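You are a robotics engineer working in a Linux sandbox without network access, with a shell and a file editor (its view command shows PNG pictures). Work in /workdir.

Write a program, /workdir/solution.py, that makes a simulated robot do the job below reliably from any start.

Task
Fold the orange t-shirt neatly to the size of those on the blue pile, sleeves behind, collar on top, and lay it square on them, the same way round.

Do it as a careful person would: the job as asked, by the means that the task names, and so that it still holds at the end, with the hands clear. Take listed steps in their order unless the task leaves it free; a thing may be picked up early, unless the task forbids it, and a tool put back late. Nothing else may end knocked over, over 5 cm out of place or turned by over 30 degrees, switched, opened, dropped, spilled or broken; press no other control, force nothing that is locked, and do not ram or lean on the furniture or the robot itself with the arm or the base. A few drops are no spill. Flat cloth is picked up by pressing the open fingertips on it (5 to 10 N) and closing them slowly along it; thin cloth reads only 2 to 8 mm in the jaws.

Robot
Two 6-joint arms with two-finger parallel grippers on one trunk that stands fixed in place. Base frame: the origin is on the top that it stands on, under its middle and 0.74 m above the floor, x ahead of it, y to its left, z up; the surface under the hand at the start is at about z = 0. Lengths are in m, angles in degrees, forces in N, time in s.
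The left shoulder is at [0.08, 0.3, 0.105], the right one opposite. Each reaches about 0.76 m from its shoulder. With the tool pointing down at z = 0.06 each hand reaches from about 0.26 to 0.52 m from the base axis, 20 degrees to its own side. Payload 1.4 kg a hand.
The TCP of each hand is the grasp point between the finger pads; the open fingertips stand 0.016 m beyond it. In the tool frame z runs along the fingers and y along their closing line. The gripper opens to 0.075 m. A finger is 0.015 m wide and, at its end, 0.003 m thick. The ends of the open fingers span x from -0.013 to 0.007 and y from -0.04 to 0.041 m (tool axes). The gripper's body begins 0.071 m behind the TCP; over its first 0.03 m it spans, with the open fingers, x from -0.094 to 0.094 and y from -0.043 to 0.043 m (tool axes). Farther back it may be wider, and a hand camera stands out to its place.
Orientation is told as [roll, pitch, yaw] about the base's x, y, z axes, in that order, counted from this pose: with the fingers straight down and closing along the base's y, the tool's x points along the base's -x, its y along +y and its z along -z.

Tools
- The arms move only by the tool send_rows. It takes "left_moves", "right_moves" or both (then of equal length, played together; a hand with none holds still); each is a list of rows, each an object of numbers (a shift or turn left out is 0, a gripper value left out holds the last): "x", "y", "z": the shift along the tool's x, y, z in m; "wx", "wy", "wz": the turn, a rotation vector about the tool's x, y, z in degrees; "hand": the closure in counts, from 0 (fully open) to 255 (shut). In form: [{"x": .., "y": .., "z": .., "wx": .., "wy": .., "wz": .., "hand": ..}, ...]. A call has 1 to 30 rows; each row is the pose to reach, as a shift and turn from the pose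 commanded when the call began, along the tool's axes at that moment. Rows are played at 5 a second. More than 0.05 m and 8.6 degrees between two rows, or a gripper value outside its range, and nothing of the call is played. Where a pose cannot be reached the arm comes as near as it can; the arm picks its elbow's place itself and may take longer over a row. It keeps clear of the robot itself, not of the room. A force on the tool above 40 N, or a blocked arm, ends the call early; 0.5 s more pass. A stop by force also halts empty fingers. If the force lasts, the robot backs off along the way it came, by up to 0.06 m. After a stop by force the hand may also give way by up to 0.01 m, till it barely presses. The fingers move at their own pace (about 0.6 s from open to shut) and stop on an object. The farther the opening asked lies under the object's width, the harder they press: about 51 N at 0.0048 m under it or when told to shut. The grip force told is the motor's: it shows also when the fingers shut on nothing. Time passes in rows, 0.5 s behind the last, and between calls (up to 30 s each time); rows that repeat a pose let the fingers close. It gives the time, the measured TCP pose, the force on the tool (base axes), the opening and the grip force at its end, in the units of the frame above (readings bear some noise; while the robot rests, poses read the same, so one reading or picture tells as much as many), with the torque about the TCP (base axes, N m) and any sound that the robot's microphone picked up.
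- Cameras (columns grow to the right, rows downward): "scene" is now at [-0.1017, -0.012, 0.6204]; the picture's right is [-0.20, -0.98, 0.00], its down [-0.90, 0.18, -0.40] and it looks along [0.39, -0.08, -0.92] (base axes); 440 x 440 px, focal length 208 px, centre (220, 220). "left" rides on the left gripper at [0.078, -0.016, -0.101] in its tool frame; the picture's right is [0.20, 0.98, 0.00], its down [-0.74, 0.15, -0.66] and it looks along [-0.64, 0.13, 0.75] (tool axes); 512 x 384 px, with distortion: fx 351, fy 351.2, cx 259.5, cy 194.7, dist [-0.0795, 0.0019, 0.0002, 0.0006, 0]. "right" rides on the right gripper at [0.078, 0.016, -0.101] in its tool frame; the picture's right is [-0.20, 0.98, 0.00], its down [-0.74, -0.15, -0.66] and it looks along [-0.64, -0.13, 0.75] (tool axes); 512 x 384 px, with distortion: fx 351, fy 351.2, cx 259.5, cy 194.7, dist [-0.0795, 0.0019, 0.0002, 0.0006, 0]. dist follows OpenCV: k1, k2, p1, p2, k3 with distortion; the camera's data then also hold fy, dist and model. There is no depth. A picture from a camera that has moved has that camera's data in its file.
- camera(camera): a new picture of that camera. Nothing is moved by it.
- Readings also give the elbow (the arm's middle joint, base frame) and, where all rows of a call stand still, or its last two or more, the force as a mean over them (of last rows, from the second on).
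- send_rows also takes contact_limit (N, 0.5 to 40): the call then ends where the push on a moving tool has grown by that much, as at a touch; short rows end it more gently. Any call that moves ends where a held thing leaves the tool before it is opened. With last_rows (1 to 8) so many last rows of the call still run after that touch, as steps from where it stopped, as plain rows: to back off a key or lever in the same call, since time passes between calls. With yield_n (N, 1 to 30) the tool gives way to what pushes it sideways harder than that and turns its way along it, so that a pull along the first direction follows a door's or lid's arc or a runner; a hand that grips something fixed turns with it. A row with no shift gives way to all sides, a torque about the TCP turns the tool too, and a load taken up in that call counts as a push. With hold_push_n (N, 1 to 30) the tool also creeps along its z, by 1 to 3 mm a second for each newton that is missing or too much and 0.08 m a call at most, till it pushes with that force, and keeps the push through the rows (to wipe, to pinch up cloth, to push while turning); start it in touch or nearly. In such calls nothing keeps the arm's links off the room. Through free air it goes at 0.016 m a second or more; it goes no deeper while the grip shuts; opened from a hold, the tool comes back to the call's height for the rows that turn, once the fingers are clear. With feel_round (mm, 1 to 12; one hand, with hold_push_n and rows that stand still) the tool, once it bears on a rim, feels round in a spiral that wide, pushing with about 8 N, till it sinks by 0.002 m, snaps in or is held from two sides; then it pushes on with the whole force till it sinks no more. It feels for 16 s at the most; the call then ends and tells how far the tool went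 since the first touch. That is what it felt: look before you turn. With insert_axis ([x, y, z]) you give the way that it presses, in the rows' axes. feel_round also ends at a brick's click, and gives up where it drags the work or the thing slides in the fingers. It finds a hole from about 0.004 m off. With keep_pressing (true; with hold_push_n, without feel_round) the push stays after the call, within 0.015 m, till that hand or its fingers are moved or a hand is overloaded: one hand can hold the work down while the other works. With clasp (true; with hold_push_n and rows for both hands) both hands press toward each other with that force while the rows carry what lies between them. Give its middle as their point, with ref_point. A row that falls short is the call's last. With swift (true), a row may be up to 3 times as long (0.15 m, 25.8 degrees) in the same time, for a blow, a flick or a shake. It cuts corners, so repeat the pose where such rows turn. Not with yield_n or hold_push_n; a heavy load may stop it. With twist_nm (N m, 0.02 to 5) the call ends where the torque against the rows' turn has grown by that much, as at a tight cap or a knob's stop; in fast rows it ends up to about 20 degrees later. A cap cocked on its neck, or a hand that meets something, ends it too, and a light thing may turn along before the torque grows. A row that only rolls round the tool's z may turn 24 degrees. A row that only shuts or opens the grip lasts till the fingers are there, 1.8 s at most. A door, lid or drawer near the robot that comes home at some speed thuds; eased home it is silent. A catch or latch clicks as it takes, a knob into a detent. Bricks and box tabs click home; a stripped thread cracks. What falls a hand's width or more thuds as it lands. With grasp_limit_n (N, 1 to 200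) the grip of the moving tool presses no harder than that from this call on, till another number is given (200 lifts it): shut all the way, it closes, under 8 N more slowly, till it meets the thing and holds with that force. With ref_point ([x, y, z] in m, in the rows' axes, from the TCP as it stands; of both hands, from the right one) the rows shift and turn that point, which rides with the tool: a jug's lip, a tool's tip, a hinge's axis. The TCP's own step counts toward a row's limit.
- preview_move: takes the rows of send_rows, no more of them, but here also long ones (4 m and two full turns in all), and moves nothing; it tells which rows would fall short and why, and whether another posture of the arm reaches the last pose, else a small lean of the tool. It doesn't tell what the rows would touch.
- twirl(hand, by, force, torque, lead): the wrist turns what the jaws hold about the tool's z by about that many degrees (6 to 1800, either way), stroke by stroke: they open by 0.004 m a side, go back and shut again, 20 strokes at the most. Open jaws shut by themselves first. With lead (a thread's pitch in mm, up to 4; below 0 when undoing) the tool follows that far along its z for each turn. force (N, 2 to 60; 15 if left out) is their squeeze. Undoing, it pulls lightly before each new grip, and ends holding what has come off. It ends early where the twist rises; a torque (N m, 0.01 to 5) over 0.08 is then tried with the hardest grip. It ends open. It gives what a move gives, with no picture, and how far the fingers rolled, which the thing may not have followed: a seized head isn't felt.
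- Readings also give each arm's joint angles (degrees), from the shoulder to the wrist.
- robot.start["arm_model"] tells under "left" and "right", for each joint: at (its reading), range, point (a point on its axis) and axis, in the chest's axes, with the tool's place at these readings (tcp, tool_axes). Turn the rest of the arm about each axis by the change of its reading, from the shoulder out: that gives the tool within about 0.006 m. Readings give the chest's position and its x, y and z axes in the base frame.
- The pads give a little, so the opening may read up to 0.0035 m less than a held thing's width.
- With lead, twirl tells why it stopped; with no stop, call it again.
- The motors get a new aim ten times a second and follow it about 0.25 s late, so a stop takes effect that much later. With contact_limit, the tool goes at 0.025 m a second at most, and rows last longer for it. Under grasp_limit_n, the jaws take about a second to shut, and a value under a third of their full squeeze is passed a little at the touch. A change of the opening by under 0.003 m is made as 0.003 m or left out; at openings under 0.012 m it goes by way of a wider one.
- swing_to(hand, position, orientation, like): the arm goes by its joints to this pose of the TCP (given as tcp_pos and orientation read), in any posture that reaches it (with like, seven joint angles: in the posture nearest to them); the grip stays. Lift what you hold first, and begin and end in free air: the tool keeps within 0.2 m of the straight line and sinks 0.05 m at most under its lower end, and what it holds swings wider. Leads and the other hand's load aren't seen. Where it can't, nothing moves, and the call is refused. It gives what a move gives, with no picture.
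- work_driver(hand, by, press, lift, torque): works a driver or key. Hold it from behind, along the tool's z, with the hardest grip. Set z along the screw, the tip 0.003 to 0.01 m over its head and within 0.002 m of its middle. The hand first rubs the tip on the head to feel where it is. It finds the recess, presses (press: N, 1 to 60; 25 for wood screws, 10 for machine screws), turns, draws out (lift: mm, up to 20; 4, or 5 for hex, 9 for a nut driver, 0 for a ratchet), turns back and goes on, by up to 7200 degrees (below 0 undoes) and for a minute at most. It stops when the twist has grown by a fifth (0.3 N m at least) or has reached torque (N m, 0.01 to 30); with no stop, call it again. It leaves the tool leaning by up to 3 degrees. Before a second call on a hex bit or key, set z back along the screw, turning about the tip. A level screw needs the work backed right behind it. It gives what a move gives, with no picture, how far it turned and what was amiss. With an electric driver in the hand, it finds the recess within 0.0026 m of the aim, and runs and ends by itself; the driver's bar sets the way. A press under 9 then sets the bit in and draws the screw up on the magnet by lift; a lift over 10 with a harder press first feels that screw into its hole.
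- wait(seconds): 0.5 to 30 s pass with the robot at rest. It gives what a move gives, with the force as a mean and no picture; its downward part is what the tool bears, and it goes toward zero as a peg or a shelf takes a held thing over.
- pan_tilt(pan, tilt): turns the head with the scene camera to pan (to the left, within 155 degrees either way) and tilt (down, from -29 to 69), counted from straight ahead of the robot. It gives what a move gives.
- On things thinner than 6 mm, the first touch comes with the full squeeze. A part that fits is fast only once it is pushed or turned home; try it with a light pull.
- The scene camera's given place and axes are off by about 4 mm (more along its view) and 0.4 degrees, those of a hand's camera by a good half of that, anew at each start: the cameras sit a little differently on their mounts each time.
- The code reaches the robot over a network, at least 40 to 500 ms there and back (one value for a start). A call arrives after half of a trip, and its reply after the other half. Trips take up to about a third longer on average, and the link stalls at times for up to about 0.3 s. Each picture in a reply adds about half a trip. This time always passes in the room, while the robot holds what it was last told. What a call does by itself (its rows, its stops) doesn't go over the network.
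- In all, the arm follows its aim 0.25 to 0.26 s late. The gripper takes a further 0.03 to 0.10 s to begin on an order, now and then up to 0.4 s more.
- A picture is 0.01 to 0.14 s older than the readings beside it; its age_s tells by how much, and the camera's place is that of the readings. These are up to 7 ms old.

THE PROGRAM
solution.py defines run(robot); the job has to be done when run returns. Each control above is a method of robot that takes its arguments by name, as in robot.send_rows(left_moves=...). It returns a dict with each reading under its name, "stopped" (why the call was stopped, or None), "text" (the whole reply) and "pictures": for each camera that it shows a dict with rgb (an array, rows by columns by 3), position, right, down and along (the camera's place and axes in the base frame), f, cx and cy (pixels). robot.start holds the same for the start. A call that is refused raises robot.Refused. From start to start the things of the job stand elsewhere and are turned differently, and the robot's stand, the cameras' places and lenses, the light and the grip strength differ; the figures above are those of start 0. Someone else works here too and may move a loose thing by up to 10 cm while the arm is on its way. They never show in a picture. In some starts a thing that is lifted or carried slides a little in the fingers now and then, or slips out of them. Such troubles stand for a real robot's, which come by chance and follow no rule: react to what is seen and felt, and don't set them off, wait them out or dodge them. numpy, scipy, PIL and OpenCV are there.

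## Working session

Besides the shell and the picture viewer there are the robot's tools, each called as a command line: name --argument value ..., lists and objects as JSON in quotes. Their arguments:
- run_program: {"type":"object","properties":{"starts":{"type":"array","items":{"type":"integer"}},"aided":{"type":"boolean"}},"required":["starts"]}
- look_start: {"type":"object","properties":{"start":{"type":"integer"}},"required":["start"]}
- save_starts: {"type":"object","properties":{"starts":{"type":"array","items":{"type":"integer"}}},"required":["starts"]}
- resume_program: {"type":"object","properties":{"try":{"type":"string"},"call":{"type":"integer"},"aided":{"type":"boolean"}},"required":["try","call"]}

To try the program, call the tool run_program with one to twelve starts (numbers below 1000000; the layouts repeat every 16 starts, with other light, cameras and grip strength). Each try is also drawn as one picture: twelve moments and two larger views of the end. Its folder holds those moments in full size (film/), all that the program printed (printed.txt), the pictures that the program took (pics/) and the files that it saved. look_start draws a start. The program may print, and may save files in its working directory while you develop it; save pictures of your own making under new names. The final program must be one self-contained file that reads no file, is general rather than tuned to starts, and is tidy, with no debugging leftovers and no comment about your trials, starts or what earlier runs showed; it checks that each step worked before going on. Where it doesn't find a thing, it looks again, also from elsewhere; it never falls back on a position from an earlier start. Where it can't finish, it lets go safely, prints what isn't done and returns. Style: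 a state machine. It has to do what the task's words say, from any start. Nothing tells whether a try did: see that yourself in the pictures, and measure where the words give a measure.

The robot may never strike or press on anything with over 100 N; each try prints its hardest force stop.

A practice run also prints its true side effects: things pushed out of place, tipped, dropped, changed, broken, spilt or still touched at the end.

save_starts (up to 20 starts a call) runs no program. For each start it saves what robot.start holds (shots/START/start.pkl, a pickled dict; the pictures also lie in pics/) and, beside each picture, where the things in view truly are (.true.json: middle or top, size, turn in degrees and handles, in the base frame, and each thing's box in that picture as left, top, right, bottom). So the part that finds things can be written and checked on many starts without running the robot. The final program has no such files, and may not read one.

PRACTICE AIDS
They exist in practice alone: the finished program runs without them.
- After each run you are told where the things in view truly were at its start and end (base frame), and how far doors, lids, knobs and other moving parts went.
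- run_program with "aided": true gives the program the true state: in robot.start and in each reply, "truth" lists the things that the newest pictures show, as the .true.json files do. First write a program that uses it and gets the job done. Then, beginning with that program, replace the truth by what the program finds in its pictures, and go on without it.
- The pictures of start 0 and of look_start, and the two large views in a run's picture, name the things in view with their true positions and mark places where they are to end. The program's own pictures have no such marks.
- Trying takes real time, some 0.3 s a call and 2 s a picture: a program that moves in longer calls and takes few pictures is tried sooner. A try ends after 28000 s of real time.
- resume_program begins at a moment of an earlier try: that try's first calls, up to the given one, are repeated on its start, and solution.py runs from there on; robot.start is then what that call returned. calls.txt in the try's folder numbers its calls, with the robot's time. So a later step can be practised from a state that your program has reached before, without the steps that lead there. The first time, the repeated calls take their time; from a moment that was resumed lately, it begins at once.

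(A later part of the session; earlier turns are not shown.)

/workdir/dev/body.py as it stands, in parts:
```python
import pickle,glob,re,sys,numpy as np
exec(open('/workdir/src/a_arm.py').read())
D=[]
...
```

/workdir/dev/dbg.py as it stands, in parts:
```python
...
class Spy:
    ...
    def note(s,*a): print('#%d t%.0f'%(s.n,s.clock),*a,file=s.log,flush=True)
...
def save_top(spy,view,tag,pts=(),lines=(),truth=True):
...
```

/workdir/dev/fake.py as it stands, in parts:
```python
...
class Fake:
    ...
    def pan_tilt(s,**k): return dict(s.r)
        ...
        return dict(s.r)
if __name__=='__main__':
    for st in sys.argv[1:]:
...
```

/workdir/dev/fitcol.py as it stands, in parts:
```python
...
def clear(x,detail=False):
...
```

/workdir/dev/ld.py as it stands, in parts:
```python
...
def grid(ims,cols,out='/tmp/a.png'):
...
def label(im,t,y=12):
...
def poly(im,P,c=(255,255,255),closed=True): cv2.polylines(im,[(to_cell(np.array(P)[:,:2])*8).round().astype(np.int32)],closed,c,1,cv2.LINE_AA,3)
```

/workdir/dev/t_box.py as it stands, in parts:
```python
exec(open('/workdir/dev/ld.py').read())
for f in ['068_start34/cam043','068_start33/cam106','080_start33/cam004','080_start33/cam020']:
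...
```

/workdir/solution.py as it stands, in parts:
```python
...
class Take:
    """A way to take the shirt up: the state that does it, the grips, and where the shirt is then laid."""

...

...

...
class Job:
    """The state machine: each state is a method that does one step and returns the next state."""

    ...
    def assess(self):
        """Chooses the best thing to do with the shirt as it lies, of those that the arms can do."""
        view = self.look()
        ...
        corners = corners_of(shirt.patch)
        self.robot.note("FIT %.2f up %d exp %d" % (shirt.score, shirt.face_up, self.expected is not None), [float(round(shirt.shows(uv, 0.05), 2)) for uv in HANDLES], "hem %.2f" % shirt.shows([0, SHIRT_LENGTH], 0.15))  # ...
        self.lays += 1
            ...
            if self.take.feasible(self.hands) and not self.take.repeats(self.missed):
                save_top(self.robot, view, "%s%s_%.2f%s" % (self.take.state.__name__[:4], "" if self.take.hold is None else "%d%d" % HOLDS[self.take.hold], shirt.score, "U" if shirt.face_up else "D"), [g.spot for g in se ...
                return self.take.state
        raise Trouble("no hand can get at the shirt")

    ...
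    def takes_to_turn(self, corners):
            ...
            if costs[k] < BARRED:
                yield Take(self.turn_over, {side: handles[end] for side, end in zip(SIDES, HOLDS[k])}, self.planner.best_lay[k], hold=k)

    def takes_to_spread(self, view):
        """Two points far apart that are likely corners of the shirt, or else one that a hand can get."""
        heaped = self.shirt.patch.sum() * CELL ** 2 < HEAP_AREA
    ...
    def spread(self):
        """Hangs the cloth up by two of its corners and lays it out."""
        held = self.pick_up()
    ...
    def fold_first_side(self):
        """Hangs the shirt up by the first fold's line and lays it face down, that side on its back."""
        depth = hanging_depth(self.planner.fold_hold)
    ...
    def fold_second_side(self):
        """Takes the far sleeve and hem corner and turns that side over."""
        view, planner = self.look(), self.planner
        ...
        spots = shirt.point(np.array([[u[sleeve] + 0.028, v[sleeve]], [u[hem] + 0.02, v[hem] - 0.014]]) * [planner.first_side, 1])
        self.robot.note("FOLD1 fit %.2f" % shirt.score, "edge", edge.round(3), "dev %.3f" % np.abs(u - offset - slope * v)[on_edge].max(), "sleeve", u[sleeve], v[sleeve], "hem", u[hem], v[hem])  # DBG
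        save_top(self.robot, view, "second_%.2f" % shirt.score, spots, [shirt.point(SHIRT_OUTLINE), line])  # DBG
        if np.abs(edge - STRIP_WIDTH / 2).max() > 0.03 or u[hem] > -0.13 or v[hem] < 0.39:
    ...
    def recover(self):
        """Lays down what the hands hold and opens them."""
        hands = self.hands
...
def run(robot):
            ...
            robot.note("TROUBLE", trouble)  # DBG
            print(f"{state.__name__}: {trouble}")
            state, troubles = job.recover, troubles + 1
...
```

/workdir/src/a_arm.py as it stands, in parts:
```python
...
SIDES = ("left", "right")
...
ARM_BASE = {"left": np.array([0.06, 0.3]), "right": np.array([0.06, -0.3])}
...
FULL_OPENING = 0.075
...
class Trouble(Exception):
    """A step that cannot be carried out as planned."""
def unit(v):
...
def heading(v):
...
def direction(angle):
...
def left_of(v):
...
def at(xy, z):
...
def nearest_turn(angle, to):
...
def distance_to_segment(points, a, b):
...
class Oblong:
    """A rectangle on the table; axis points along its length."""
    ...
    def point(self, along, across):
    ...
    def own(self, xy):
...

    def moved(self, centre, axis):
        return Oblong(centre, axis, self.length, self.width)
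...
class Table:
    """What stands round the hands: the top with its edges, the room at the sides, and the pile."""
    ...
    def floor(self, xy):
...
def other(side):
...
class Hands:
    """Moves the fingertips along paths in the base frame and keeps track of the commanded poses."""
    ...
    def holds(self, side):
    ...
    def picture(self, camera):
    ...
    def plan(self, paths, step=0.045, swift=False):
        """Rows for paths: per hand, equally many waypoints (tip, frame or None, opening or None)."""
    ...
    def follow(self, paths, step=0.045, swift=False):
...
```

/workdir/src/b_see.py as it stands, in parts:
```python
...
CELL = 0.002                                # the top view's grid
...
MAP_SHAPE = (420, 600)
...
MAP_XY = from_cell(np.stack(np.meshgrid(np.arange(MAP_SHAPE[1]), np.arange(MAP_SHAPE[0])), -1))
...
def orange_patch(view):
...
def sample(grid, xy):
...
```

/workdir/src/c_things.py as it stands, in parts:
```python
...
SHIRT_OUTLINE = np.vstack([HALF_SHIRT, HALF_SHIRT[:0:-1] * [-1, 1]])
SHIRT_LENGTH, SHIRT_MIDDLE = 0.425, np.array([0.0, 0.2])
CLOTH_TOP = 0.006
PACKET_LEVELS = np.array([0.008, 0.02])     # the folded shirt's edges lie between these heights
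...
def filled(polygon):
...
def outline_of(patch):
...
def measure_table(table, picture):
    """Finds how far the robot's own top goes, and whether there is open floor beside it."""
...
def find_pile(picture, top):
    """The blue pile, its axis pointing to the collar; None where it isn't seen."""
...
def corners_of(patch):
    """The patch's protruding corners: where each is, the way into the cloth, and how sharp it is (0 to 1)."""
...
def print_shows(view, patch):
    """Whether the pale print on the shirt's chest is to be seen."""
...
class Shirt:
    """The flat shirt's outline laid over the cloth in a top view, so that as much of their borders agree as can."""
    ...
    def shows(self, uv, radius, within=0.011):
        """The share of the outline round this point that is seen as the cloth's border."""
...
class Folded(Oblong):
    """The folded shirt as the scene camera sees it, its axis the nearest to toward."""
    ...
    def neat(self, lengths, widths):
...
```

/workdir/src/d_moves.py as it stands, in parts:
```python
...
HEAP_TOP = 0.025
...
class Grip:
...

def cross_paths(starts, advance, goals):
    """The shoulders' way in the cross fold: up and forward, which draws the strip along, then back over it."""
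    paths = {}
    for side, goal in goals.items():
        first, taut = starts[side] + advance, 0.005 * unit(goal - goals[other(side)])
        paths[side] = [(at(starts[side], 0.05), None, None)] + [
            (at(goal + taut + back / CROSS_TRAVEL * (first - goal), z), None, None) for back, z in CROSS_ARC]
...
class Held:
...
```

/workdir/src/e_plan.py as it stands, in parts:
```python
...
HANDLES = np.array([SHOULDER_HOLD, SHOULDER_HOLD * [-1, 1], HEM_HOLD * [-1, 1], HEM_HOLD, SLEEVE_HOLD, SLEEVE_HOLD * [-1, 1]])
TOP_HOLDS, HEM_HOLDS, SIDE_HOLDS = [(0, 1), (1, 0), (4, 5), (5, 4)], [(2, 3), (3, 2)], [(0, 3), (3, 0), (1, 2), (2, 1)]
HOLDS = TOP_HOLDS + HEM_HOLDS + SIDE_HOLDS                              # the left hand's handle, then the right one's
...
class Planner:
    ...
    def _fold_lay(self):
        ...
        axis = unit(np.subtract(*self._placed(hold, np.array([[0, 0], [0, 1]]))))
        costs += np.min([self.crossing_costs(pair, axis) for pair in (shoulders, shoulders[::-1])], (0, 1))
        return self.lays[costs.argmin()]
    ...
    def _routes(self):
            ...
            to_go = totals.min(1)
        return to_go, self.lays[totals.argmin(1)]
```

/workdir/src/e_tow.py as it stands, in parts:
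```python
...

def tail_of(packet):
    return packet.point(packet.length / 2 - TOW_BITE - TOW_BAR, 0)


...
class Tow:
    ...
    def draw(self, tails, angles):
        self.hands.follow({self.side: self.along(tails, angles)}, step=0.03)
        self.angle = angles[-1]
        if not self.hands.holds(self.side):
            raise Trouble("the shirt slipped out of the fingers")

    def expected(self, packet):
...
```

View /tmp/a.png

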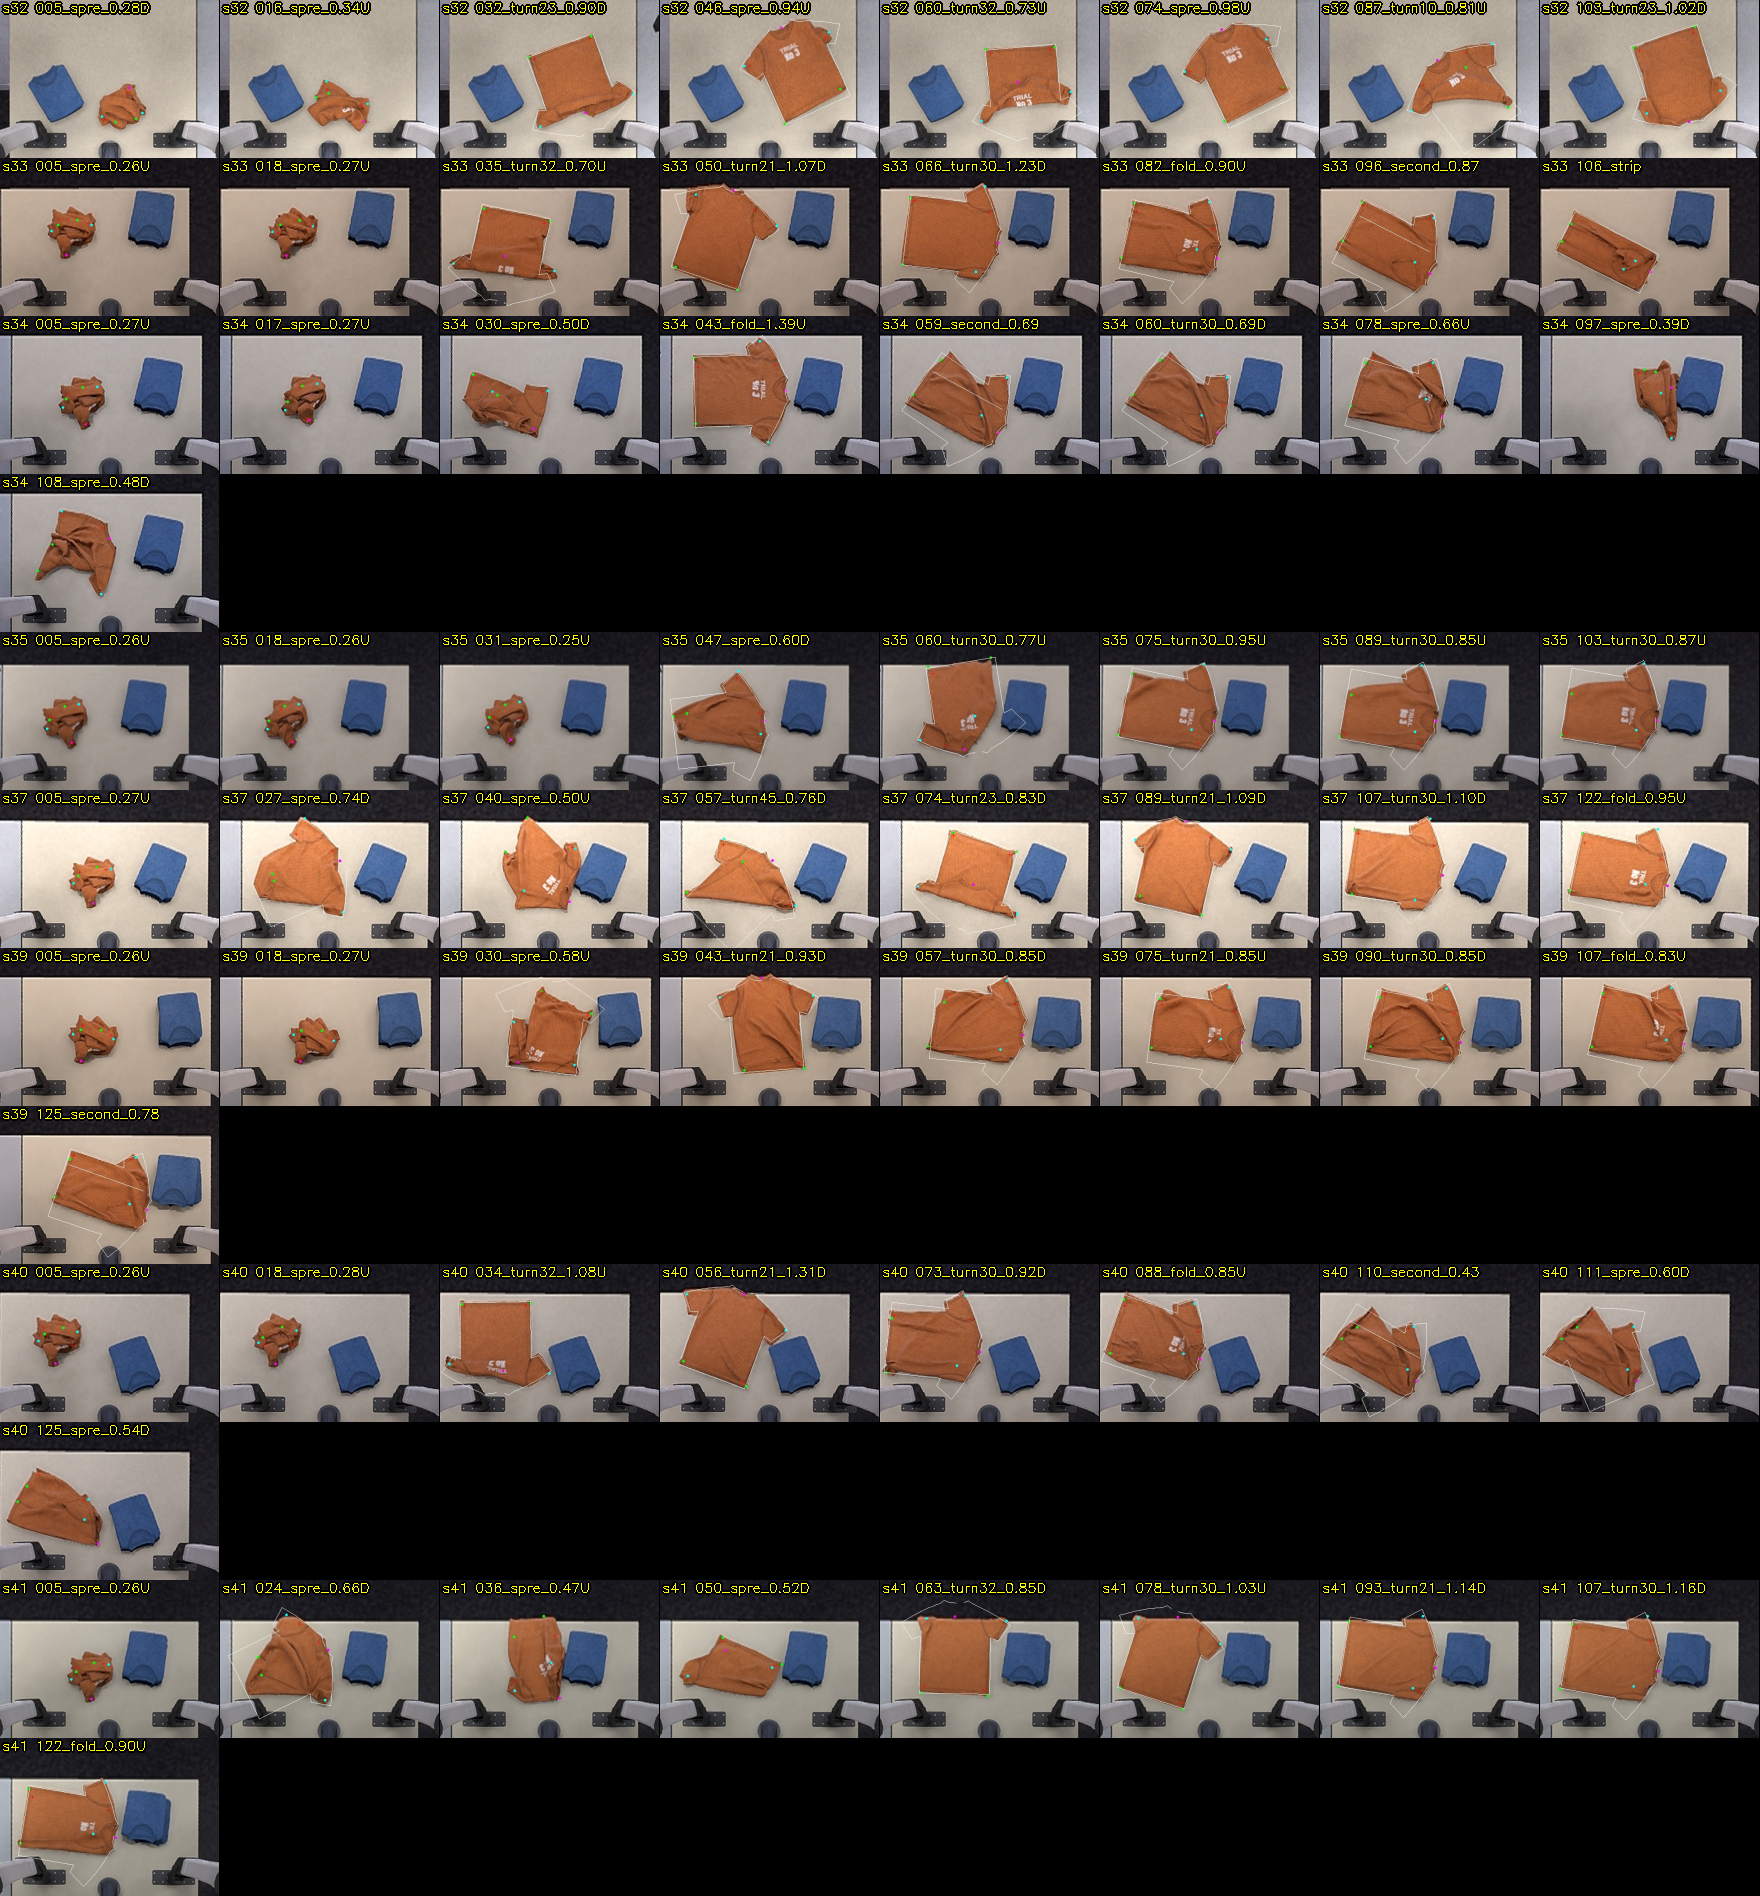

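```bash
cd /workdir; cat > src/f_job.py <<'EOF'


# ---------------------------------------------------------------- the job

HEAD_POSES = ((0, 55), (30, 55), (-30, 55), (0, 38))
CORNER_BITE = 0.028
HEAP_AREA = 0.042
FLAT_SCORE, TURNED_SCORE = 0.97, 0.86       # of a flat shirt; turned over, it has its near sleeve folded in
STRIP_WIDTH = 0.178
STRIP_SIZE = (0.39, 0.46), (0.165, 0.212)   # lengths and widths that are good enough
PACKET_SIZE = (0.205, 0.252), (0.165, 0.213)
EDGE_MISS = (0.016, 0.023)                  # from the pile's edges: near enough at once, and after some more tows
MOST_LAYS, MOST_TOWS, MOST_TROUBLES = 32, 3, 16


class Take:
    """A way to take the shirt up: the state that does it, the grips, and where the shirt is then laid."""

    def __init__(self, state, grips, lay, patch, hold=None, trusts=None):
        self.state, self.grips, self.lay, self.patch, self.hold, self.trusts = state, grips, lay, patch, hold, trusts
        self.spots = [grip.spot for grip in grips.values()]

    def feasible(self, hands):
        line = self.spots[0] - self.spots[-1]
        turn = self.lay.slant - heading(-left_of(line)) if line.any() else 0.0
        try:
            choose_frames(hands, self.grips, self.lay.ends(np.linalg.norm(line)), turn)
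        except Trouble:
            return False
        return True

    def repeats(self, missed):
        return any(len(old) == len(self.spots) and np.abs(np.subtract(old, self.spots)).max() < 0.02 for old in missed)


def kind_of(hold):
    return "top" if hold in TOP_HOLDS else "hem" if hold in HEM_HOLDS else hold


class Job:
    """The state machine: each state is a method that does one step and returns the next state."""

    def __init__(self, robot):
        self.robot, self.table = robot, Table()
        self.hands = Hands(robot, self.table)
        self.head = self.planner = self.picture = self.shirt = self.take = self.packet = None
        self.floor = 0.0                    # the height of what the shirt lies on
        self.down = None                    # the way from collar to hem, where the last step tells it
        self.flat_score = FLAT_SCORE
        self.missed = []                    # spots at which the cloth, as it lies now, could not be pinched
        self.ends = []                      # where the hands last let go, and how surely each held a corner
        self.holds_used, self.troubled = [], []
        self.lays = self.doubts = self.tows = 0
        self.resume = self.assess

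    # ---- looking

    def look(self):
        """A top view of the shirt with the hands out of the way; the head turns till shirt and pile are both seen."""
        park(self.hands)
        for head in HEAD_POSES:
            if head != self.head:
                self.robot.pan_tilt(pan=head[0], tilt=head[1])
                self.head = head
            self.take_picture()
            cloth = MAP_XY[orange_patch(top_view(self.picture, self.table.pile_top))]
            if self.table.pile is not None and len(cloth) * CELL ** 2 > 0.005:
                if self.planner is None or np.linalg.norm(self.table.pile.centre - self.planner.pile.centre) > 0.02:
                    self.planner, pile = Planner(self.table), self.table.pile
                    self.robot.note("pile", pile.centre.round(3), np.degrees(heading(pile.axis)).round(), pile.length, pile.width, self.table.far, self.table.edge, self.table.room)  # DBG
                self.floor = self.table.floor(cloth.mean(0))
                return top_view(self.picture, self.floor + CLOTH_TOP)
        raise Trouble("the shirt or the pile is not to be seen")

    def take_picture(self):
        self.picture, table = self.hands.picture("scene"), self.table
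        if table.pile is None:
            measure_table(table, self.picture)
            table.pile = find_pile(self.picture, table.pile_top)
        else:
            table.pile = track_pile(self.picture, table.pile, table.pile_top)

    def goal(self):
        """The packet's place on the pile; its axis points away from the collar."""
        return self.packet.moved(self.table.pile.centre, -self.table.pile.axis)

    # ---- getting the shirt flat

    def assess(self):
        """Chooses the best thing to do with the shirt as it lies, of those that the arms can do."""
        view = self.look()
        self.shirt = Shirt(view, self.down)
        if self.shirt.score < 0.55 and self.down is not None:
            self.shirt, self.down = Shirt(view), None
        shirt = self.shirt  # DBG
        self.robot.note("FIT %.2f up %d exp %d" % (shirt.score, shirt.face_up, self.down is not None), [float(round(shirt.shows(uv, 0.05), 2)) for uv in HANDLES], "hem %.2f" % shirt.shows([0, SHIRT_LENGTH], 0.15, 0.022))  # DBG
        self.lays, self.tows = self.lays + 1, 0
        if self.lays > MOST_LAYS:
            return self.give_up
        flat, handles = self.shirt.score > self.flat_score - 0.02 * self.doubts, self.open_handles()
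        self.doubts += not flat and self.shirt.score > 0.8 and self.holds_used[-1:] > [] and self.holds_used[-1] not in TOP_HOLDS
        for self.take in itertools.chain(self.takes_to_fold(handles) if flat else [], self.takes_to_turn(handles, flat),
                                         self.takes_to_spread()):
            if not self.take.repeats(self.missed) and self.take.feasible(self.hands):
                save_top(self.robot, view, "%s%s_%.2f%s" % (self.take.state.__name__[:4], "" if self.take.hold is None else "%d%d" % self.take.hold, shirt.score, "U" if shirt.face_up else "D"), self.take.spots, [shirt.point(SHIRT_OUTLINE)] if shirt.score > 0.55 else [])  # DBG
                return self.take.state
        self.missed = []
        raise Trouble("no hand can get at the shirt")

    def open_handles(self):
        """Grips for those of the shoulders, hem corners and sleeves that lie open."""
        shirt, corners, handles = self.shirt, corners_of(self.shirt.patch), {}
        hem_open = shirt.shows([0, SHIRT_LENGTH], 0.15, within=0.022) > 0.5
        for k, uv in enumerate(HANDLES):
            if not corners or shirt.score < (0.55 if self.down is not None else 0.6 if k in HEMS else 0.66):
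                continue
            spot = shirt.point(uv)
            tip, inward, _ = min(corners, key=lambda corner: np.linalg.norm(corner[0] + CORNER_BITE * corner[1] - spot))
            astray = np.linalg.norm(tip + CORNER_BITE * inward - spot)
            if k in SHOULDERS and shirt.shows(uv, 0.045) > 0.8:
                handles[k] = Grip(spot, shirt.down)
            elif k in SLEEVES and astray < 0.06 or k in HEMS and astray < 0.04 and hem_open:
                handles[k] = Grip(tip + CORNER_BITE * inward, inward)
        return handles

    def takes_to_fold(self, handles):
        shirt, planner = self.shirt, self.planner
        shoulder, hem = FOLD_HOLD[0] * [planner.first_side, 1], HEMS[planner.first_side > 0]
        if shirt.face_up and hem in handles and shirt.shows(shoulder, 0.06) > 0.75:
            grips = planner.by_hand([Grip(shirt.point(shoulder), shirt.across, opening=0.04, slack=15, border=False), handles[hem]])
            if planner.pair_cost(*(grip.spot for grip in grips)) < 3:
                yield Take(self.fold_first_side, dict(zip(SIDES, grips)), planner.fold_lay, shirt.patch)

    def takes_to_turn(self, handles, flat):
        """Two of the handles, those first that lead to the first fold soonest."""
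        costs = {}
        for hold, to_go in self.planner.to_go.items():
            if set(hold) <= set(handles) and (flat or hold not in SIDE_HOLDS):
                costs[hold] = to_go + self.planner.pair_cost(*(handles[k].spot for k in hold))
                costs[hold] += 0.5 * self.holds_used.count(hold) + 3 * (kind_of(hold) in map(kind_of, self.holds_used[-1:]))
        self.robot.note("holds", {k: float(c.round(1)) for k, c in costs.items()})  # DBG
        for hold in sorted(costs, key=costs.get):
            if costs[hold] < BARRED:
                yield Take(self.turn_over, {side: handles[k] for side, k in zip(SIDES, hold)}, self.planner.best_lay[hold],
                           self.shirt.patch, hold=hold)

    def takes_to_spread(self):
        """Two points far apart that are likely corners of the shirt, or else one that a hand can get."""
        heaped = self.shirt.patch.sum() * CELL ** 2 < HEAP_AREA
        patch = orange_patch(top_view(self.picture, self.floor + HEAP_TOP)) if heaped else self.shirt.patch
        tips, inwards, sharpness = map(np.array, zip(*corners_of(patch)))
        bite, opening, rise = (0.035, 0.065, 0.002) if heaped else (CORNER_BITE, 0.048, 0.0)
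        grips = [Grip(spot, inward, opening, floor=self.table.floor(spot) + rise) for spot, inward in zip(tips + bite * inwards, inwards)]
        hung = distance_to_segment(tips, self.ends[0][0], self.ends[-1][0] + 1e-6) if self.ends else np.ones(len(tips))
        trusts, fresh = 0.3 * sharpness + 0.7 * hung / hung.max(), np.ones(len(tips), bool)
        for end, trust in self.ends:
            held = np.linalg.norm(tips - end, axis=1) < 0.06
            trusts[held], fresh[held] = trust * (0.8 + 0.2 * sharpness[held]), False
        merits = {}
        for i, j in itertools.permutations(range(len(grips)), 2):
            span = np.linalg.norm(grips[i].spot - grips[j].spot)
            if span > 0.12 and (fresh[i] or fresh[j]):
                merits[("left", i), ("right", j)] = (trusts[i] + trusts[j] + min(span, 0.45)
                                                     - 0.5 * self.planner.pair_cost(grips[i].spot, grips[j].spot))
        for side, k in itertools.product(SIDES, range(len(grips))):
            merits[(side, k),] = trusts[k] - 2 - 0.3 * sample(self.planner.pinching[side], grips[k].spot)
        for picks in sorted(merits, key=merits.get, reverse=True):
            yield Take(self.spread, {side: grips[k] for side, k in picks}, self.planner.usual_lay, None if heaped else patch,
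                       trusts=[trusts[k] for _, k in picks])

    def pick_up(self):
        self.missed.append(self.take.spots)
        pinch(self.hands, self.take.grips, self.take.patch)
        self.ends, self.missed, self.down, self.flat_score = [], [], None, FLAT_SCORE
        return Held(self.hands, tuple(self.take.grips))

    def spread(self):
        """Hangs the cloth up by two of its corners and lays it out."""
        held = self.pick_up()
        held.hang(self.take.lay, 0.43, 0.04)
        wide, depth = held.span > 0.455, loose_depth(held.span)
        lay, held.span = self.planner.loose_lay(held.span)
        held.lay_down(lay, depth)
        let_go(self.hands, held.sides)
        self.ends = [(lay.ends(held.span)[side], trust * (0.95 if wide else 0.55)) for side, trust in zip(held.sides, self.take.trusts)]
        self.holds_used.append(None)
        return self.assess

    def turn_over(self):
        """Hangs the shirt up by two of its handles and lays it down flat."""
        lay, points = self.take.lay, HANDLES[list(self.take.hold)]
        held = self.pick_up()
        self.holds_used.append(self.take.hold)
        held.hang(lay, hanging_depth(points), 0.015)
        held.lay_down(lay, hanging_depth(points))
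        let_go(self.hands, SIDES)
        self.ends, self.down = [(end, 0.6) for end in lay.ends(held.span).values()], lay.way(points, [0, 1])
        if self.take.hold in SIDE_HOLDS and as_held(points, points)[1] != self.shirt.face_up:
            self.flat_score = TURNED_SCORE
        return self.assess

    # ---- folding

    def fold_first_side(self):
        """Hangs the shirt up by the first fold's line and lays it face down, that side on its back."""
        lay, hold = self.take.lay, self.planner.fold_hold
        held = self.pick_up()
        self.holds_used = []
        held.hang(lay, hanging_depth(hold), 0.008)
        held.lay_down(lay, hanging_depth(hold))
        self.down, hem_hand = lay.way(hold, [0, 1]), other(self.planner.collar_hand)
        fold_over(self.hands, lay.way(hold, [-self.planner.first_side, 0]), {hem_hand: HEM_HOLD[0] - STRIP_WIDTH / 2 - 0.006})
        let_go(self.hands, SIDES)
        return self.fold_second_side

    def fold_second_side(self):
        """Takes the far sleeve and hem corner and turns that side over."""
        view, planner = self.look(), self.planner
        shirt, mirror = Shirt(view, self.down, face_up=False), [planner.first_side, 1]
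        u, v = (shirt.own(outline_of(shirt.patch)) * mirror).T
        on_edge, ends = (u > 0.04) & (v > 0.06) & (v < 0.39), np.array([0.05, 0.41])
        edge = np.polyval(np.polyfit(v[on_edge], u[on_edge], 1), ends) if on_edge.sum() > 50 else 0 * ends
        line = shirt.point(np.c_[edge - edge.mean() / 2 - 0.75 * STRIP_WIDTH, ends] * mirror)
        sleeve, hem = np.argmax(-u - (v > 0.22)), np.argmax(v - u)
        spots = shirt.point(np.array([[u[sleeve] + 0.028, v[sleeve]], [u[hem] + 0.02, v[hem] - 0.014]]) * mirror)
        self.robot.note("FOLD1 fit %.2f" % shirt.score, "edge", edge.round(3), "sleeve %.3f %.3f hem %.3f %.3f" % (u[sleeve], v[sleeve], u[hem], v[hem]))  # DBG
        save_top(self.robot, view, "second_%.2f" % shirt.score, spots, [shirt.point(SHIRT_OUTLINE), line])  # DBG
        if shirt.score < 0.72 or np.abs(edge - STRIP_WIDTH / 2).max() > 0.033 or not -0.18 < u[hem] < -0.13 or v[hem] < 0.39:
            return self.assess
        self.down, inward = shirt.down, planner.first_side * shirt.across
        grips = {side: Grip(spot, inward, opening=0.04, slack=25) for side, spot in zip(SIDES, planner.by_hand(spots))}
        reach = {side: abs((grip.spot - line[0]) @ left_of(unit(line[1] - line[0]))) for side, grip in grips.items()}
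        choose_frames(self.hands, grips, {side: grip.spot + 2 * reach[side] * inward for side, grip in grips.items()})
        pinch(self.hands, grips, shirt.patch)
        fold_over(self.hands, inward, reach)
        let_go(self.hands, SIDES)
        return self.fold_across

    def fold_across(self):
        """Takes the strip's shoulders and carries them back to its hem, which brings the collar on top."""
        view = self.look()
        strip = Folded(self.picture, [0.008], -self.down)
        self.robot.note("STRIP", strip.centre.round(3), np.degrees(heading(strip.axis)).round(), "%.3f x %.3f fill %.2f over %.3f" % (strip.length, strip.width, strip.fill, strip.overhang))  # DBG
        save_top(self.robot, view, "strip", [], [strip.corners()[[0, 1, 2, 3, 0]]])  # DBG
        if not strip.neat(*STRIP_SIZE):
            return self.assess
        self.down = -strip.axis
        grips, advance, goals = choose_crossing(self.hands, self.planner, strip)
        goals = sight_goals(self.hands, grips, goals, self.down, strip.patch)
        pinch(self.hands, grips, strip.patch)
        self.hands.follow(cross_paths(grips, advance, goals), step=0.035)
        let_go(self.hands, SIDES, gap=0.035)
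        return self.smooth

    def smooth(self):
        """Strokes the upper half toward the collar, which may have curled back."""
        view = self.look()
        packet = Folded(self.picture, PACKET_LEVELS, -self.down)
        self.robot.note("CROSSED %.3f x %.3f fill %.2f over %.3f" % (packet.length, packet.width, packet.fill, packet.overhang))  # DBG
        save_top(self.robot, view, "crossed", [], [packet.corners()[[0, 1, 2, 3, 0]]])  # DBG
        if packet.length > 0.29:
            return self.assess
        start, end = (packet.point(packet.length / 2 - way, 0) for way in (0.125, 0.255))
        side = min(SIDES, key=lambda side: sample(self.planner.reach[side], np.array([start, end])).sum())
        grip = Grip(start, left_of(packet.axis), opening=0.055, slack=10, border=False)
        choose_frames(self.hands, {side: grip}, {side: end})
        stroke(self.hands, side, grip, end)
        return self.inspect

    # ---- laying it on the pile

    def inspect(self):
        """Measures the packet where it lies: the job is done, or it has to be towed, or folded anew."""
        view = self.look()
        self.packet = packet = Folded(self.picture, self.floor + PACKET_LEVELS, -self.down)
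        self.down, pile = -packet.axis, self.table.pile
        miss = np.abs(pile.own(packet.corners()) - pile.own(pile.corners()[[2, 3, 0, 1]])).max()
        self.robot.note("PACKET %.3f x %.3f fill %.2f over %.3f" % (packet.length, packet.width, packet.fill, packet.overhang), "print", print_shows(view, orange_patch(view)), "miss %.3f" % miss, "off", self.goal().own(packet.centre).round(3), "turn %.0f" % np.degrees(nearest_turn(heading(packet.axis) - heading(-pile.axis), 0)))  # DBG
        save_top(self.robot, top_view(self.picture, self.floor + 0.014), "packet", [], [packet.corners()[[0, 1, 2, 3, 0]], pile.corners()[[0, 1, 2, 3, 0]]])  # DBG
        in_reach_of_goal = self.floor == 0 or self.goal().own(packet.centre)[0] < 0.008 and self.tows < MOST_TOWS
        if packet.neat(*PACKET_SIZE) and print_shows(view, orange_patch(view)):
            if miss < EDGE_MISS[0] or miss < EDGE_MISS[1] and not in_reach_of_goal:
                return self.finish
            if in_reach_of_goal:
                return self.tow
        self.down = None
        return self.assess

    def tow(self):
        """Tows the packet onto the pile, steers it into line as the scene camera sees it, and sets it down."""
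        self.tows += 1
        tow, tails, angles = choose_tow(self.hands, self.packet, self.goal(), self.floor)
        pinch(self.hands, {tow.side: tow.grip}, self.packet.patch)
        try:
            tow.draw(tails, angles)
            for attempt in range(3):
                seen, goal = self.watch(tow, 0.55), self.goal()
                if attempt > 0 and abs(goal.own(tail_of(seen))[1]) < 0.009:
                    break
                tow.steer(tail_of(seen), goal, TOW_SHORT)
            tow.lower(0.01 * goal.axis, 0.018)
            seen, goal = self.watch(tow, 0.7), self.goal()
            tail, front = goal.own(np.array([tail_of(seen), bite_of(seen)]))
            tow.lower((goal.own(tail_of(goal)) - tail)[0] * goal.axis + (0.5 * tail[1] - front[1]) * left_of(goal.axis), 0.014)
            tow.let_go()
        finally:
            self.down = -direction(tow.angle)
        return self.inspect

    def watch(self, tow, share):
        """Where the packet is while it is towed over the pile."""
        self.take_picture()
        seen = self.packet.found_again(self.picture, self.table.pile_top, tow.expected(self.packet), share)
        self.robot.note("watch tail", (self.goal().own(tail_of(seen)) - self.goal().own(tail_of(self.goal()))).round(3), "turn %.0f" % np.degrees(nearest_turn(heading(seen.axis) - heading(self.goal().axis), 0)), "pile", self.table.pile.centre.round(3))  # DBG
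        save_top(self.robot, top_view(self.picture, self.table.pile_top + 0.014), "watch", [self.hands.tip(tow.side)], [seen.corners()[[0, 1, 2, 3, 0]], self.table.pile.corners()[[0, 1, 2, 3, 0]]])  # DBG
        return seen

    # ---- endings and troubles

    def finish(self):
        print("The shirt is folded and lies square on the pile.")

    def after_trouble(self, state):
        """The state to go to when this one has failed; the later steps are tried again if the cloth still allows it."""
        self.troubled.append((state, self.lays))
        if state == self.give_up:
            return None
        if state != self.recover:
            again = {self.fold_second_side: state, self.fold_across: state, self.smooth: state, self.tow: self.inspect}
            self.resume = again.get(state, self.assess) if self.troubled.count(self.troubled[-1]) < 3 else self.assess
        return self.recover if len(self.troubled) < MOST_TROUBLES else self.give_up

    def recover(self):
        self.put_down()
        return self.resume

    def give_up(self):
        print("Not done: the shirt does not lie neatly folded on the pile.")
        self.put_down()
        park(self.hands)

    def put_down(self):
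        """Lays down what the hands hold and opens them."""
        hands = self.hands
        holding = tuple(side for side in SIDES if hands.holds(side))
        height = max((hands.tip(side)[2] for side in holding), default=0)
        try:
            if height > 0.2:
                park(hands, [side for side in SIDES if side not in holding])
                held = Held(hands, holding)
                lay, held.span = self.planner.loose_lay(held.span)
                held.lay_down(lay, np.clip(height - HANG_CLEAR, 0.3, 0.42))
            elif holding:
                spots = {side: hands.tip(side)[:2] for side in holding}
                hands.follow({side: [(at(spot, self.table.floor(spot) + 0.025), None, None)] for side, spot in spots.items()})
        finally:
            hands.follow({side: [(hands.tip(side) + [0, 0, 0.003], None, FULL_OPENING)] * 3 for side in SIDES})


def run(robot):
    robot = Spy(robot)  # DBG
    job = Job(robot)
    state = job.assess
    while state is not None:
        robot.note("STATE", state.__name__)  # DBG
        if robot.clock > TIME_CAP and state == job.assess: print("CAP"); break  # DBG
        try:
            state = state()
        except (Trouble, robot.r.Refused) as trouble:
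            robot.note("TROUBLE", trouble)  # DBG
            print(f"{state.__name__}: {trouble}")
            state = job.after_trouble(state)
        except Exception:  # DBG
            robot.note("EXC", traceback.format_exc()); print("EXC"); break  # DBG
EOF
python3 - <<'EOF'
import re
def sub(f,a,b,n=1):
    s=open(f).read(); assert s.count(a)>=1,(f,a); open(f,'w').write(s.replace(a,b) if n==0 else s.replace(a,b,n))
sub('src/a_arm.py','''    def moved(self, centre, axis):''','''    def corners(self):
        return self.point(np.array([[0.5], [0.5], [-0.5], [-0.5]]) * self.length, np.array([[0.5], [-0.5], [-0.5], [0.5]]) * self.width)

    def moved(self, centre, axis):''')
sub('src/e_plan.py','''TOP_HOLDS, HEM_HOLDS, SIDE_HOLDS =''','''SHOULDERS, HEMS, SLEEVES = (0, 1), (2, 3), (4, 5)
TOP_HOLDS, HEM_HOLDS, SIDE_HOLDS =''')
sub('src/e_plan.py','''        return to_go, self.lays[totals.argmin(1)]''','''        return dict(zip(HOLDS, to_go)), {hold: self.lays[k] for hold, k in zip(HOLDS, totals.argmin(1))}''')
sub('src/d_moves.py','''def cross_paths(starts, advance, goals):
    """The shoulders' way in the cross fold: up and forward, which draws the strip along, then back over it."""
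    paths = {}
    for side, goal in goals.items():
        first, taut = starts[side] + advance, 0.005 * unit(goal - goals[other(side)])
        paths[side] = [(at(starts[side], 0.05), None, None)] + [''','''def cross_paths(grips, advance, goals):
    """The shoulders' way in the cross fold: up and forward, which draws the strip along, then back over it."""
    paths = {}
    for side, goal in goals.items():
        first, taut = grips[side].spot + advance, 0.005 * unit(goal - goals[other(side)])
        paths[side] = [(at(grips[side].spot, 0.05), None, None)] + [''')
s=open('src/e_plan.py').read()
s+='''

def choose_crossing(hands, planner, strip):
    """The grips at the strip's shoulders, how far they are drawn forward, and their goals: the best that the arms can do."""
    options = []
    for signs in ((1, -1), (-1, 1)):
        spots = np.array([strip.point(strip.length / 2 - STRIP_SHOULDER[1], sign * (strip.width / 2 - 0.026)) for sign in signs])
        options += [(cost, signs, spots, advance) for cost, advance in zip(planner.crossing_costs(spots, strip.axis), ADVANCES)]
    for cost, signs, spots, advance in sorted(options, key=lambda option: option[0]):
        grips = {side: Grip(spot, -direction(heading(strip.axis) + sign * np.radians(15)), opening=0.042, slack=15)
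                 for side, sign, spot in zip(SIDES, signs, spots)}
        goals = dict(zip(SIDES, spots + (advance - CROSS_TRAVEL) * strip.axis))
        try:
            choose_frames(hands, grips, goals)
            paths = cross_paths(grips, advance * strip.axis, goals)
            hands.plan({side: [grips[side].pose(0, 0.12)] + paths[side] for side in SIDES})
        except Trouble:
            continue
        hands.robot.note("crossing cost %.1f advance %.2f" % (cost, advance), signs)  # DBG
        return grips, advance * strip.axis, goals
    raise Trouble("the hands cannot fold the strip where it lies")
'''
open('src/e_plan.py','w').write(s)
sub('src/e_tow.py','''def tail_of(packet):
    return packet.point(packet.length / 2 - TOW_BITE - TOW_BAR, 0)
''','''def bite_of(packet):
    return packet.point(packet.length / 2 - TOW_BITE, 0)


def tail_of(packet):
    return bite_of(packet) - TOW_BAR * packet.axis
''')
sub('src/e_tow.py','''        self.hands.follow({self.side: self.along(tails, angles)}, step=0.03)
        self.angle = angles[-1]
''','''        try:
            self.hands.follow({self.side: self.along(tails, angles)}, step=0.03)
        finally:
            self.angle = angles[np.linalg.norm(tails + TOW_BAR * direction(angles) - self.hands.tip(self.side)[:2], axis=1).argmin()]
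''')
s=open('src/e_tow.py').read()
s+='''

def choose_tow(hands, packet, goal, floor):
    """The hand's hold and its way till the tail is near its place: the best that an arm can do."""
    staging = goal.moved(goal.point(-TOW_SHORT, 0), goal.axis)
    if floor > 0 and packet.axis @ goal.axis > 0.5:
        ways = [(np.linalg.norm(bite_of(goal) - ARM_BASE[side]), side, tail_of(packet)[None], heading(packet.axis)[None]) for side in SIDES]
    else:
        ways = [(cost, side, *way) for side in SIDES for cost, *way in tow_ways(hands.table, side, packet, staging)]
    for cost, side, tails, angles in sorted(ways, key=lambda way: way[0]):
        grip = Grip(bite_of(packet), -packet.axis, opening=0.055, slack=10, floor=hands.table.floor(bite_of(packet)))
        tow = Tow(hands, side, grip, angles[0])
        try:
            choose_frames(hands, {side: grip}, {side: tails + TOW_BAR * direction(angles)}, angles - angles[0])
            hands.plan({side: [grip.pose(0, 0.12)] + tow.along(tails, angles) + tow.path([bite_of(goal)], [tow.top + 0.014], angles[-1:])})
        except Trouble:
            continue
        count = 1 + np.argmax(np.linalg.norm(tails - tails[-1], axis=1) < 0.04)
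        hands.robot.note("tow", side, "cost %.1f" % cost, "swings", np.degrees(angles[[min(5, len(angles) - 1), max(0, len(angles) - 6), -1]] - angles[0]).round(), count)  # DBG
        return tow, tails[:count], angles[:count]
    raise Trouble("no hand can tow the shirt to the pile")
'''
open('src/e_tow.py','w').write(s)
EOF
cat > dev/dry.py <<'EOF'
# dry run with an ideal shirt: checks that every planned move is within reach.  args layout:hold
import sys,os
sys.path.insert(0,'/workdir/dev')
from fake import Fake
exec(open('/workdir/dev/ld.py').read()); exec(open('/workdir/dev/dbg.py').read())
TIME_CAP=600
sighted=lambda h,s,spot,*a:spot
real_lay=Held.lay_down; real_fold=fold_over; real_top=top_view; real_track=track_pile; real_go=let_go; real_draw=Tow.draw; real_lower=Tow.lower; real_init=Job.__init__
W={}
def draw(P,up):
    v=np.full(MAP_SHAPE+(3,),170,np.uint8); v[filled(W['job'].table.pile.corners())]=(40,80,160); v[filled(P)]=(200,90,40)
    if up is not None: v[filled(up)]=(230,230,230)
    return v
def init(self,r): real_init(self,r); W['job']=self
Job.__init__=init
top_view=lambda p,h: W['view'] if 'view' in W else real_top(p,h)
track_pile=lambda p,pile,top: pile
PRINT=np.array([[-.02,.12],[.02,.12],[.02,.15],[-.02,.15]])
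def lay(self,l,d):
    real_lay(self,l,d); J=W['job']; st=sys._getframe(1).f_code.co_name
    O=SHIRT_OUTLINE
    if st in('spread','put_down'): hold=HANDLES[list(HOLDS[W['h']])]
    elif st=='turn_over': hold=HANDLES[list(J.take.hold)]
    else: hold=J.planner.fold_hold; O=O.copy(); O[:,0]=J.planner.first_side*np.minimum(O[:,0]*J.planner.first_side,0.095)
    P,up=as_held(hold,O); W['view']=draw(l.place(P),l.place(as_held(hold,PRINT)[0]) if up else None); W['l']=l
def taut(self,station,step):
    if len(self.sides)==2:
        self.span=W.get('span',0.42) if step>0.03 else self.span+0.01; self.go([station])
Held.pull_taut=taut; Held.lay_down=lay
def fold(h,i,r):
    real_fold(h,i,r); J=W['job']
    if len(r)==2: O=SHIRT_OUTLINE.copy(); O[:,0]=O[:,0].clip(-.0925,.0925); W['view']=draw(W['l'].place(as_held(J.planner.fold_hold,O)[0]),None)
fold_over=fold
def show(p): W['p']=p; W['view']=draw(p.corners(),Oblong(p.point(0.03,0),p.axis,0.04,0.04).corners())
def go(h,sides,gap=0.028):
    if gap>0.03: a=-W['job'].down; show(Oblong((h.tip('left')+h.tip('right'))[:2]/2+0.0675*a,a,0.225,0.19))
    real_go(h,sides,gap)
let_go=go
def tdraw(self,t,a):
    W.setdefault('trail',[]).append((t,a)); W.setdefault('p0',W['p']); real_draw(self,t,a); show(self.expected(W['p']))
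def tlower(self,s,z): real_lower(self,s,z); show(self.expected(W['p']))
Tow.draw=tdraw; Tow.lower=tlower
def one(a):
    st,h=(a.split(':')+['0'])[:2]; W.clear(); W["span"]=[0.25,0.34,0.45,0.5][(int(st)+int(h))%4]; W['h']=int(h)
    d=f'/tmp/fk_start{st}_{h}'; os.makedirs(d,exist_ok=True); os.chdir(d); os.system('rm -f *.jpg *.pkl')
    f=Fake(int(st)); t0=time.process_time(); out=sys.stdout; sys.stdout=open(os.devnull,'w'); run(f); sys.stdout=out
    L=open('log.txt').read().split('\n')
    print(a,'clock',round(f.r['clock']),'cpu %.0f'%(time.process_time()-t0),' '.join(g.split('_')[1] for g in sorted(glob.glob('t*.jpg')) if 'watch' not in g).replace('.jpg',''),'|',L[-2].split()[-1],'|',' '.join(' '.join(l.split()[2:]) for l in L if ' crossing' in l or ' tow ' in l),*{'\n     '+' '.join(l.split()[2:]) for l in L if 'TROUBLE' in l or 'Error' in l},flush=True)
    im=np.full(MAP_SHAPE+(3,),60,np.uint8); T=W['job'].table
    poly(im,[[0,T.edge['left']],[T.far,T.edge['left']],[T.far,-T.edge['right']],[0,-T.edge['right']]],(120,120,120))
    for o in ROBOT_FEET: poly(im,o.corners(),(200,200,200))
    poly(im,T.pile.corners(),(255,100,0))
    if 'p0' in W:
        poly(im,W['p0'].corners(),(0,140,255))
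        for t,an in W['trail']:
            H=t+TOW_BAR*direction(an); poly(im,t,(0,255,0),False); poly(im,H,(0,0,255),False)
            for k in range(0,len(t),3): poly(im,[t[k],H[k]],(150,150,150),False)
    im=cv2.resize(im[60:410,60:540],None,fx=0.9,fy=0.9,interpolation=cv2.INTER_AREA); label(im,a); return im
if __name__=='__main__':
    import multiprocessing as mp
    with mp.Pool(min(os.cpu_count(),8)) as p: grid(p.map(one,sys.argv[1:],1),4)
EOF
nproc; time OMP_NUM_THREADS=1 python3 dev/dry.py 0:4 1:4 2:5 3:4 4:5 5:4 6:5 7:4 8:5 9:4 10:5 11:4 12:5 13:4 14:5 15:4
```

```text
2
0:4 clock 132 cpu 21 spre turn12 fold second strip crossed packet packet | finish | crossing cost 1.1 advance 0.10 (-1, 1) tow left cost 1.7 swings [-30. 82. 92.] 22
1:4 clock 129 cpu 21 spre turn30 fold second strip crossed packet packet | finish | crossing cost 1.1 advance 0.13 (-1, 1) tow right cost 0.8 swings [ 30. 111. 121.] 21
2:5 clock 614 cpu 57 spre turn21 turn30 fold turn30 fold turn30 fold turn30 fold turn30 fold turn30 fold turn30 fold turn30 fold turn30 fold turn30 fold turn30 fold turn30 fold turn30 fold turn30 fold turn30 | assess |  
     TROUBLE the arms would come too near each other
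3:4 clock 637 cpu 66 spre turn30 fold second strip strip strip spre turn30 fold second strip strip strip spre turn30 fold second strip strip strip spre turn30 fold second strip strip strip spre turn30 fold second strip strip strip spre turn30 fold second strip | | | crossing cost 1.9 advance 0.07 (-1, 1) crossing cost 1.9 advance 0.07 (-1, 1) crossing cost 1.9 advance 0.07 (-1, 1) crossing cost 1.9 advance 0.07 (-1, 1) crossing cost 1.9 advance 0.07 (-1, 1) crossing cost 1.9 advance 0.07 (-1, 1) crossing cost 1.9 advance 0.07 (-1, 1) crossing cost 1.9 advance 0.07 (-1, 1) crossing cost 1.9 advance 0.07 (-1, 1) crossing cost 1.9 advance 0.07 (-1, 1) crossing cost 1.9 advance 0.07 (-1, 1) crossing cost 1.9 advance 0.07 (-1, 1) crossing cost 1.9 advance 0.07 (-1, 1) crossing cost 1.9 advance 0.07 (-1, 1) crossing cost 1.9 advance 0.07 (-1, 1) crossing cost 1.9 advance 0.07 (-1, 1) 
     TROUBLE the arms would come too near each other
5:4 clock 493 cpu 41 spre turn30 fold second strip strip strip spre turn30 fold second strip strip strip spre turn30 fold second strip strip strip spre turn30 fold second strip strip strip spre turn30 fold second strip strip strip spre turn30 fold second strip | | |  
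     TROUBLE the hands cannot fold the strip where it lies
6:5 clock 146 cpu 17 spre turn21 turn30 fold second strip crossed packet packet | finish | crossing cost 0.7 advance 0.10 (-1, 1) tow right cost 0.7 swings [ 0. 74. 94.] 22
4:5 clock 604 cpu 72 spre turn03 turn12 fold second strip strip strip spre turn03 turn12 fold second strip strip strip spre turn03 turn12 fold second strip strip strip spre turn03 turn12 fold second strip strip strip spre turn03 turn12 fold second strip strip strip spre turn03 turn12 fold second strip | | | crossing cost 21.0 advance 0.07 (1, -1) crossing cost 21.0 advance 0.07 (1, -1) crossing cost 21.0 advance 0.07 (1, -1) crossing cost 21.0 advance 0.07 (1, -1) crossing cost 21.0 advance 0.07 (1, -1) crossing cost 21.0 advance 0.07 (1, -1) crossing cost 21.0 advance 0.07 (1, -1) crossing cost 21.0 advance 0.07 (1, -1) crossing cost 21.0 advance 0.07 (1, -1) crossing cost 21.0 advance 0.07 (1, -1) crossing cost 21.0 advance 0.07 (1, -1) crossing cost 21.0 advance 0.07 (1, -1) crossing cost 21.0 advance 0.07 (1, -1) crossing cost 21.0 advance 0.07 (1, -1) crossing cost 21.0 advance 0.07 (1, -1) crossing cost 21.0 advance 0.07 (1, -1) 
     TROUBLE the arms would come too near each other
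7:4 clock 115 cpu 18 spre turn23 fold second strip | other | crossing cost 0.5 advance 0.07 (-1, 1) 
     TROUBLE the arms would come too near each other
9:4 clock 131 cpu 21 spre turn23 fold second strip crossed packet packet | finish | crossing cost 2.3 advance 0.10 (-1, 1) tow right cost 0.9 swings [ 0. 44. 94.] 21
8:5 clock 611 cpu 69 spre turn21 turn30 fold second strip strip strip spre turn21 turn30 fold second strip strip strip spre turn21 turn30 fold second strip strip strip spre turn21 turn30 fold second strip strip strip spre turn21 turn30 fold second strip strip strip spre turn21 turn30 fold second strip | | |  
     TROUBLE the hands cannot fold the strip where it lies
11:4 clock 136 cpu 18 spre turn23 fold second strip crossed packet packet | finish | crossing cost 0.4 advance 0.04 (-1, 1) tow left cost 4.0 swings [-90. -67. -37.] 24
12:5 clock 149 cpu 14 spre turn03 turn12 fold second strip crossed packet packet | finish | crossing cost 0.5 advance 0.10 (-1, 1) tow left cost 1.4 swings [-30. 42. 62.] 20
10:5 clock 613 cpu 131 spre turn32 turn30 fold second strip strip strip spre turn32 turn30 fold second strip strip strip spre turn32 turn30 fold second strip strip strip spre turn32 turn30 fold second strip strip strip spre turn32 turn30 fold second strip strip strip spre turn32 turn30 fold second strip | | |  
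     TROUBLE the hands cannot fold the strip where it lies
13:4 clock 610 cpu 64 spre turn23 fold second strip strip strip spre turn23 fold second strip strip strip spre turn23 fold second strip strip strip spre turn23 fold second strip strip strip spre turn23 fold second strip strip strip spre turn23 | assess | crossing cost 0.5 advance 0.07 (-1, 1) crossing cost 0.5 advance 0.07 (-1, 1) crossing cost 0.5 advance 0.07 (-1, 1) crossing cost 0.5 advance 0.07 (-1, 1) crossing cost 0.5 advance 0.07 (-1, 1) crossing cost 0.5 advance 0.07 (-1, 1) crossing cost 0.5 advance 0.07 (-1, 1) crossing cost 0.5 advance 0.07 (-1, 1) crossing cost 0.5 advance 0.07 (-1, 1) crossing cost 0.5 advance 0.07 (-1, 1) crossing cost 0.5 advance 0.07 (-1, 1) crossing cost 0.5 advance 0.07 (-1, 1) crossing cost 0.5 advance 0.07 (-1, 1) crossing cost 0.5 advance 0.07 (-1, 1) crossing cost 0.5 advance 0.07 (-1, 1) 
     TROUBLE the arms would come too near each other
14:5 clock 146 cpu 19 spre turn03 turn12 fold second strip crossed packet packet | finish | crossing cost 0.8 advance 0.10 (-1, 1) tow left cost 1.5 swings [-30. 19. 69.] 20
15:4 clock 151 cpu 19 spre turn23 turn30 fold second strip crossed packet packet | finish | crossing cost 1.5 advance 0.10 (-1, 1) tow right cost 1.8 swings [ 0. 29. 109.] 25
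real	5m41.572s
user	10m45.019s
sys	0m22.390s
```

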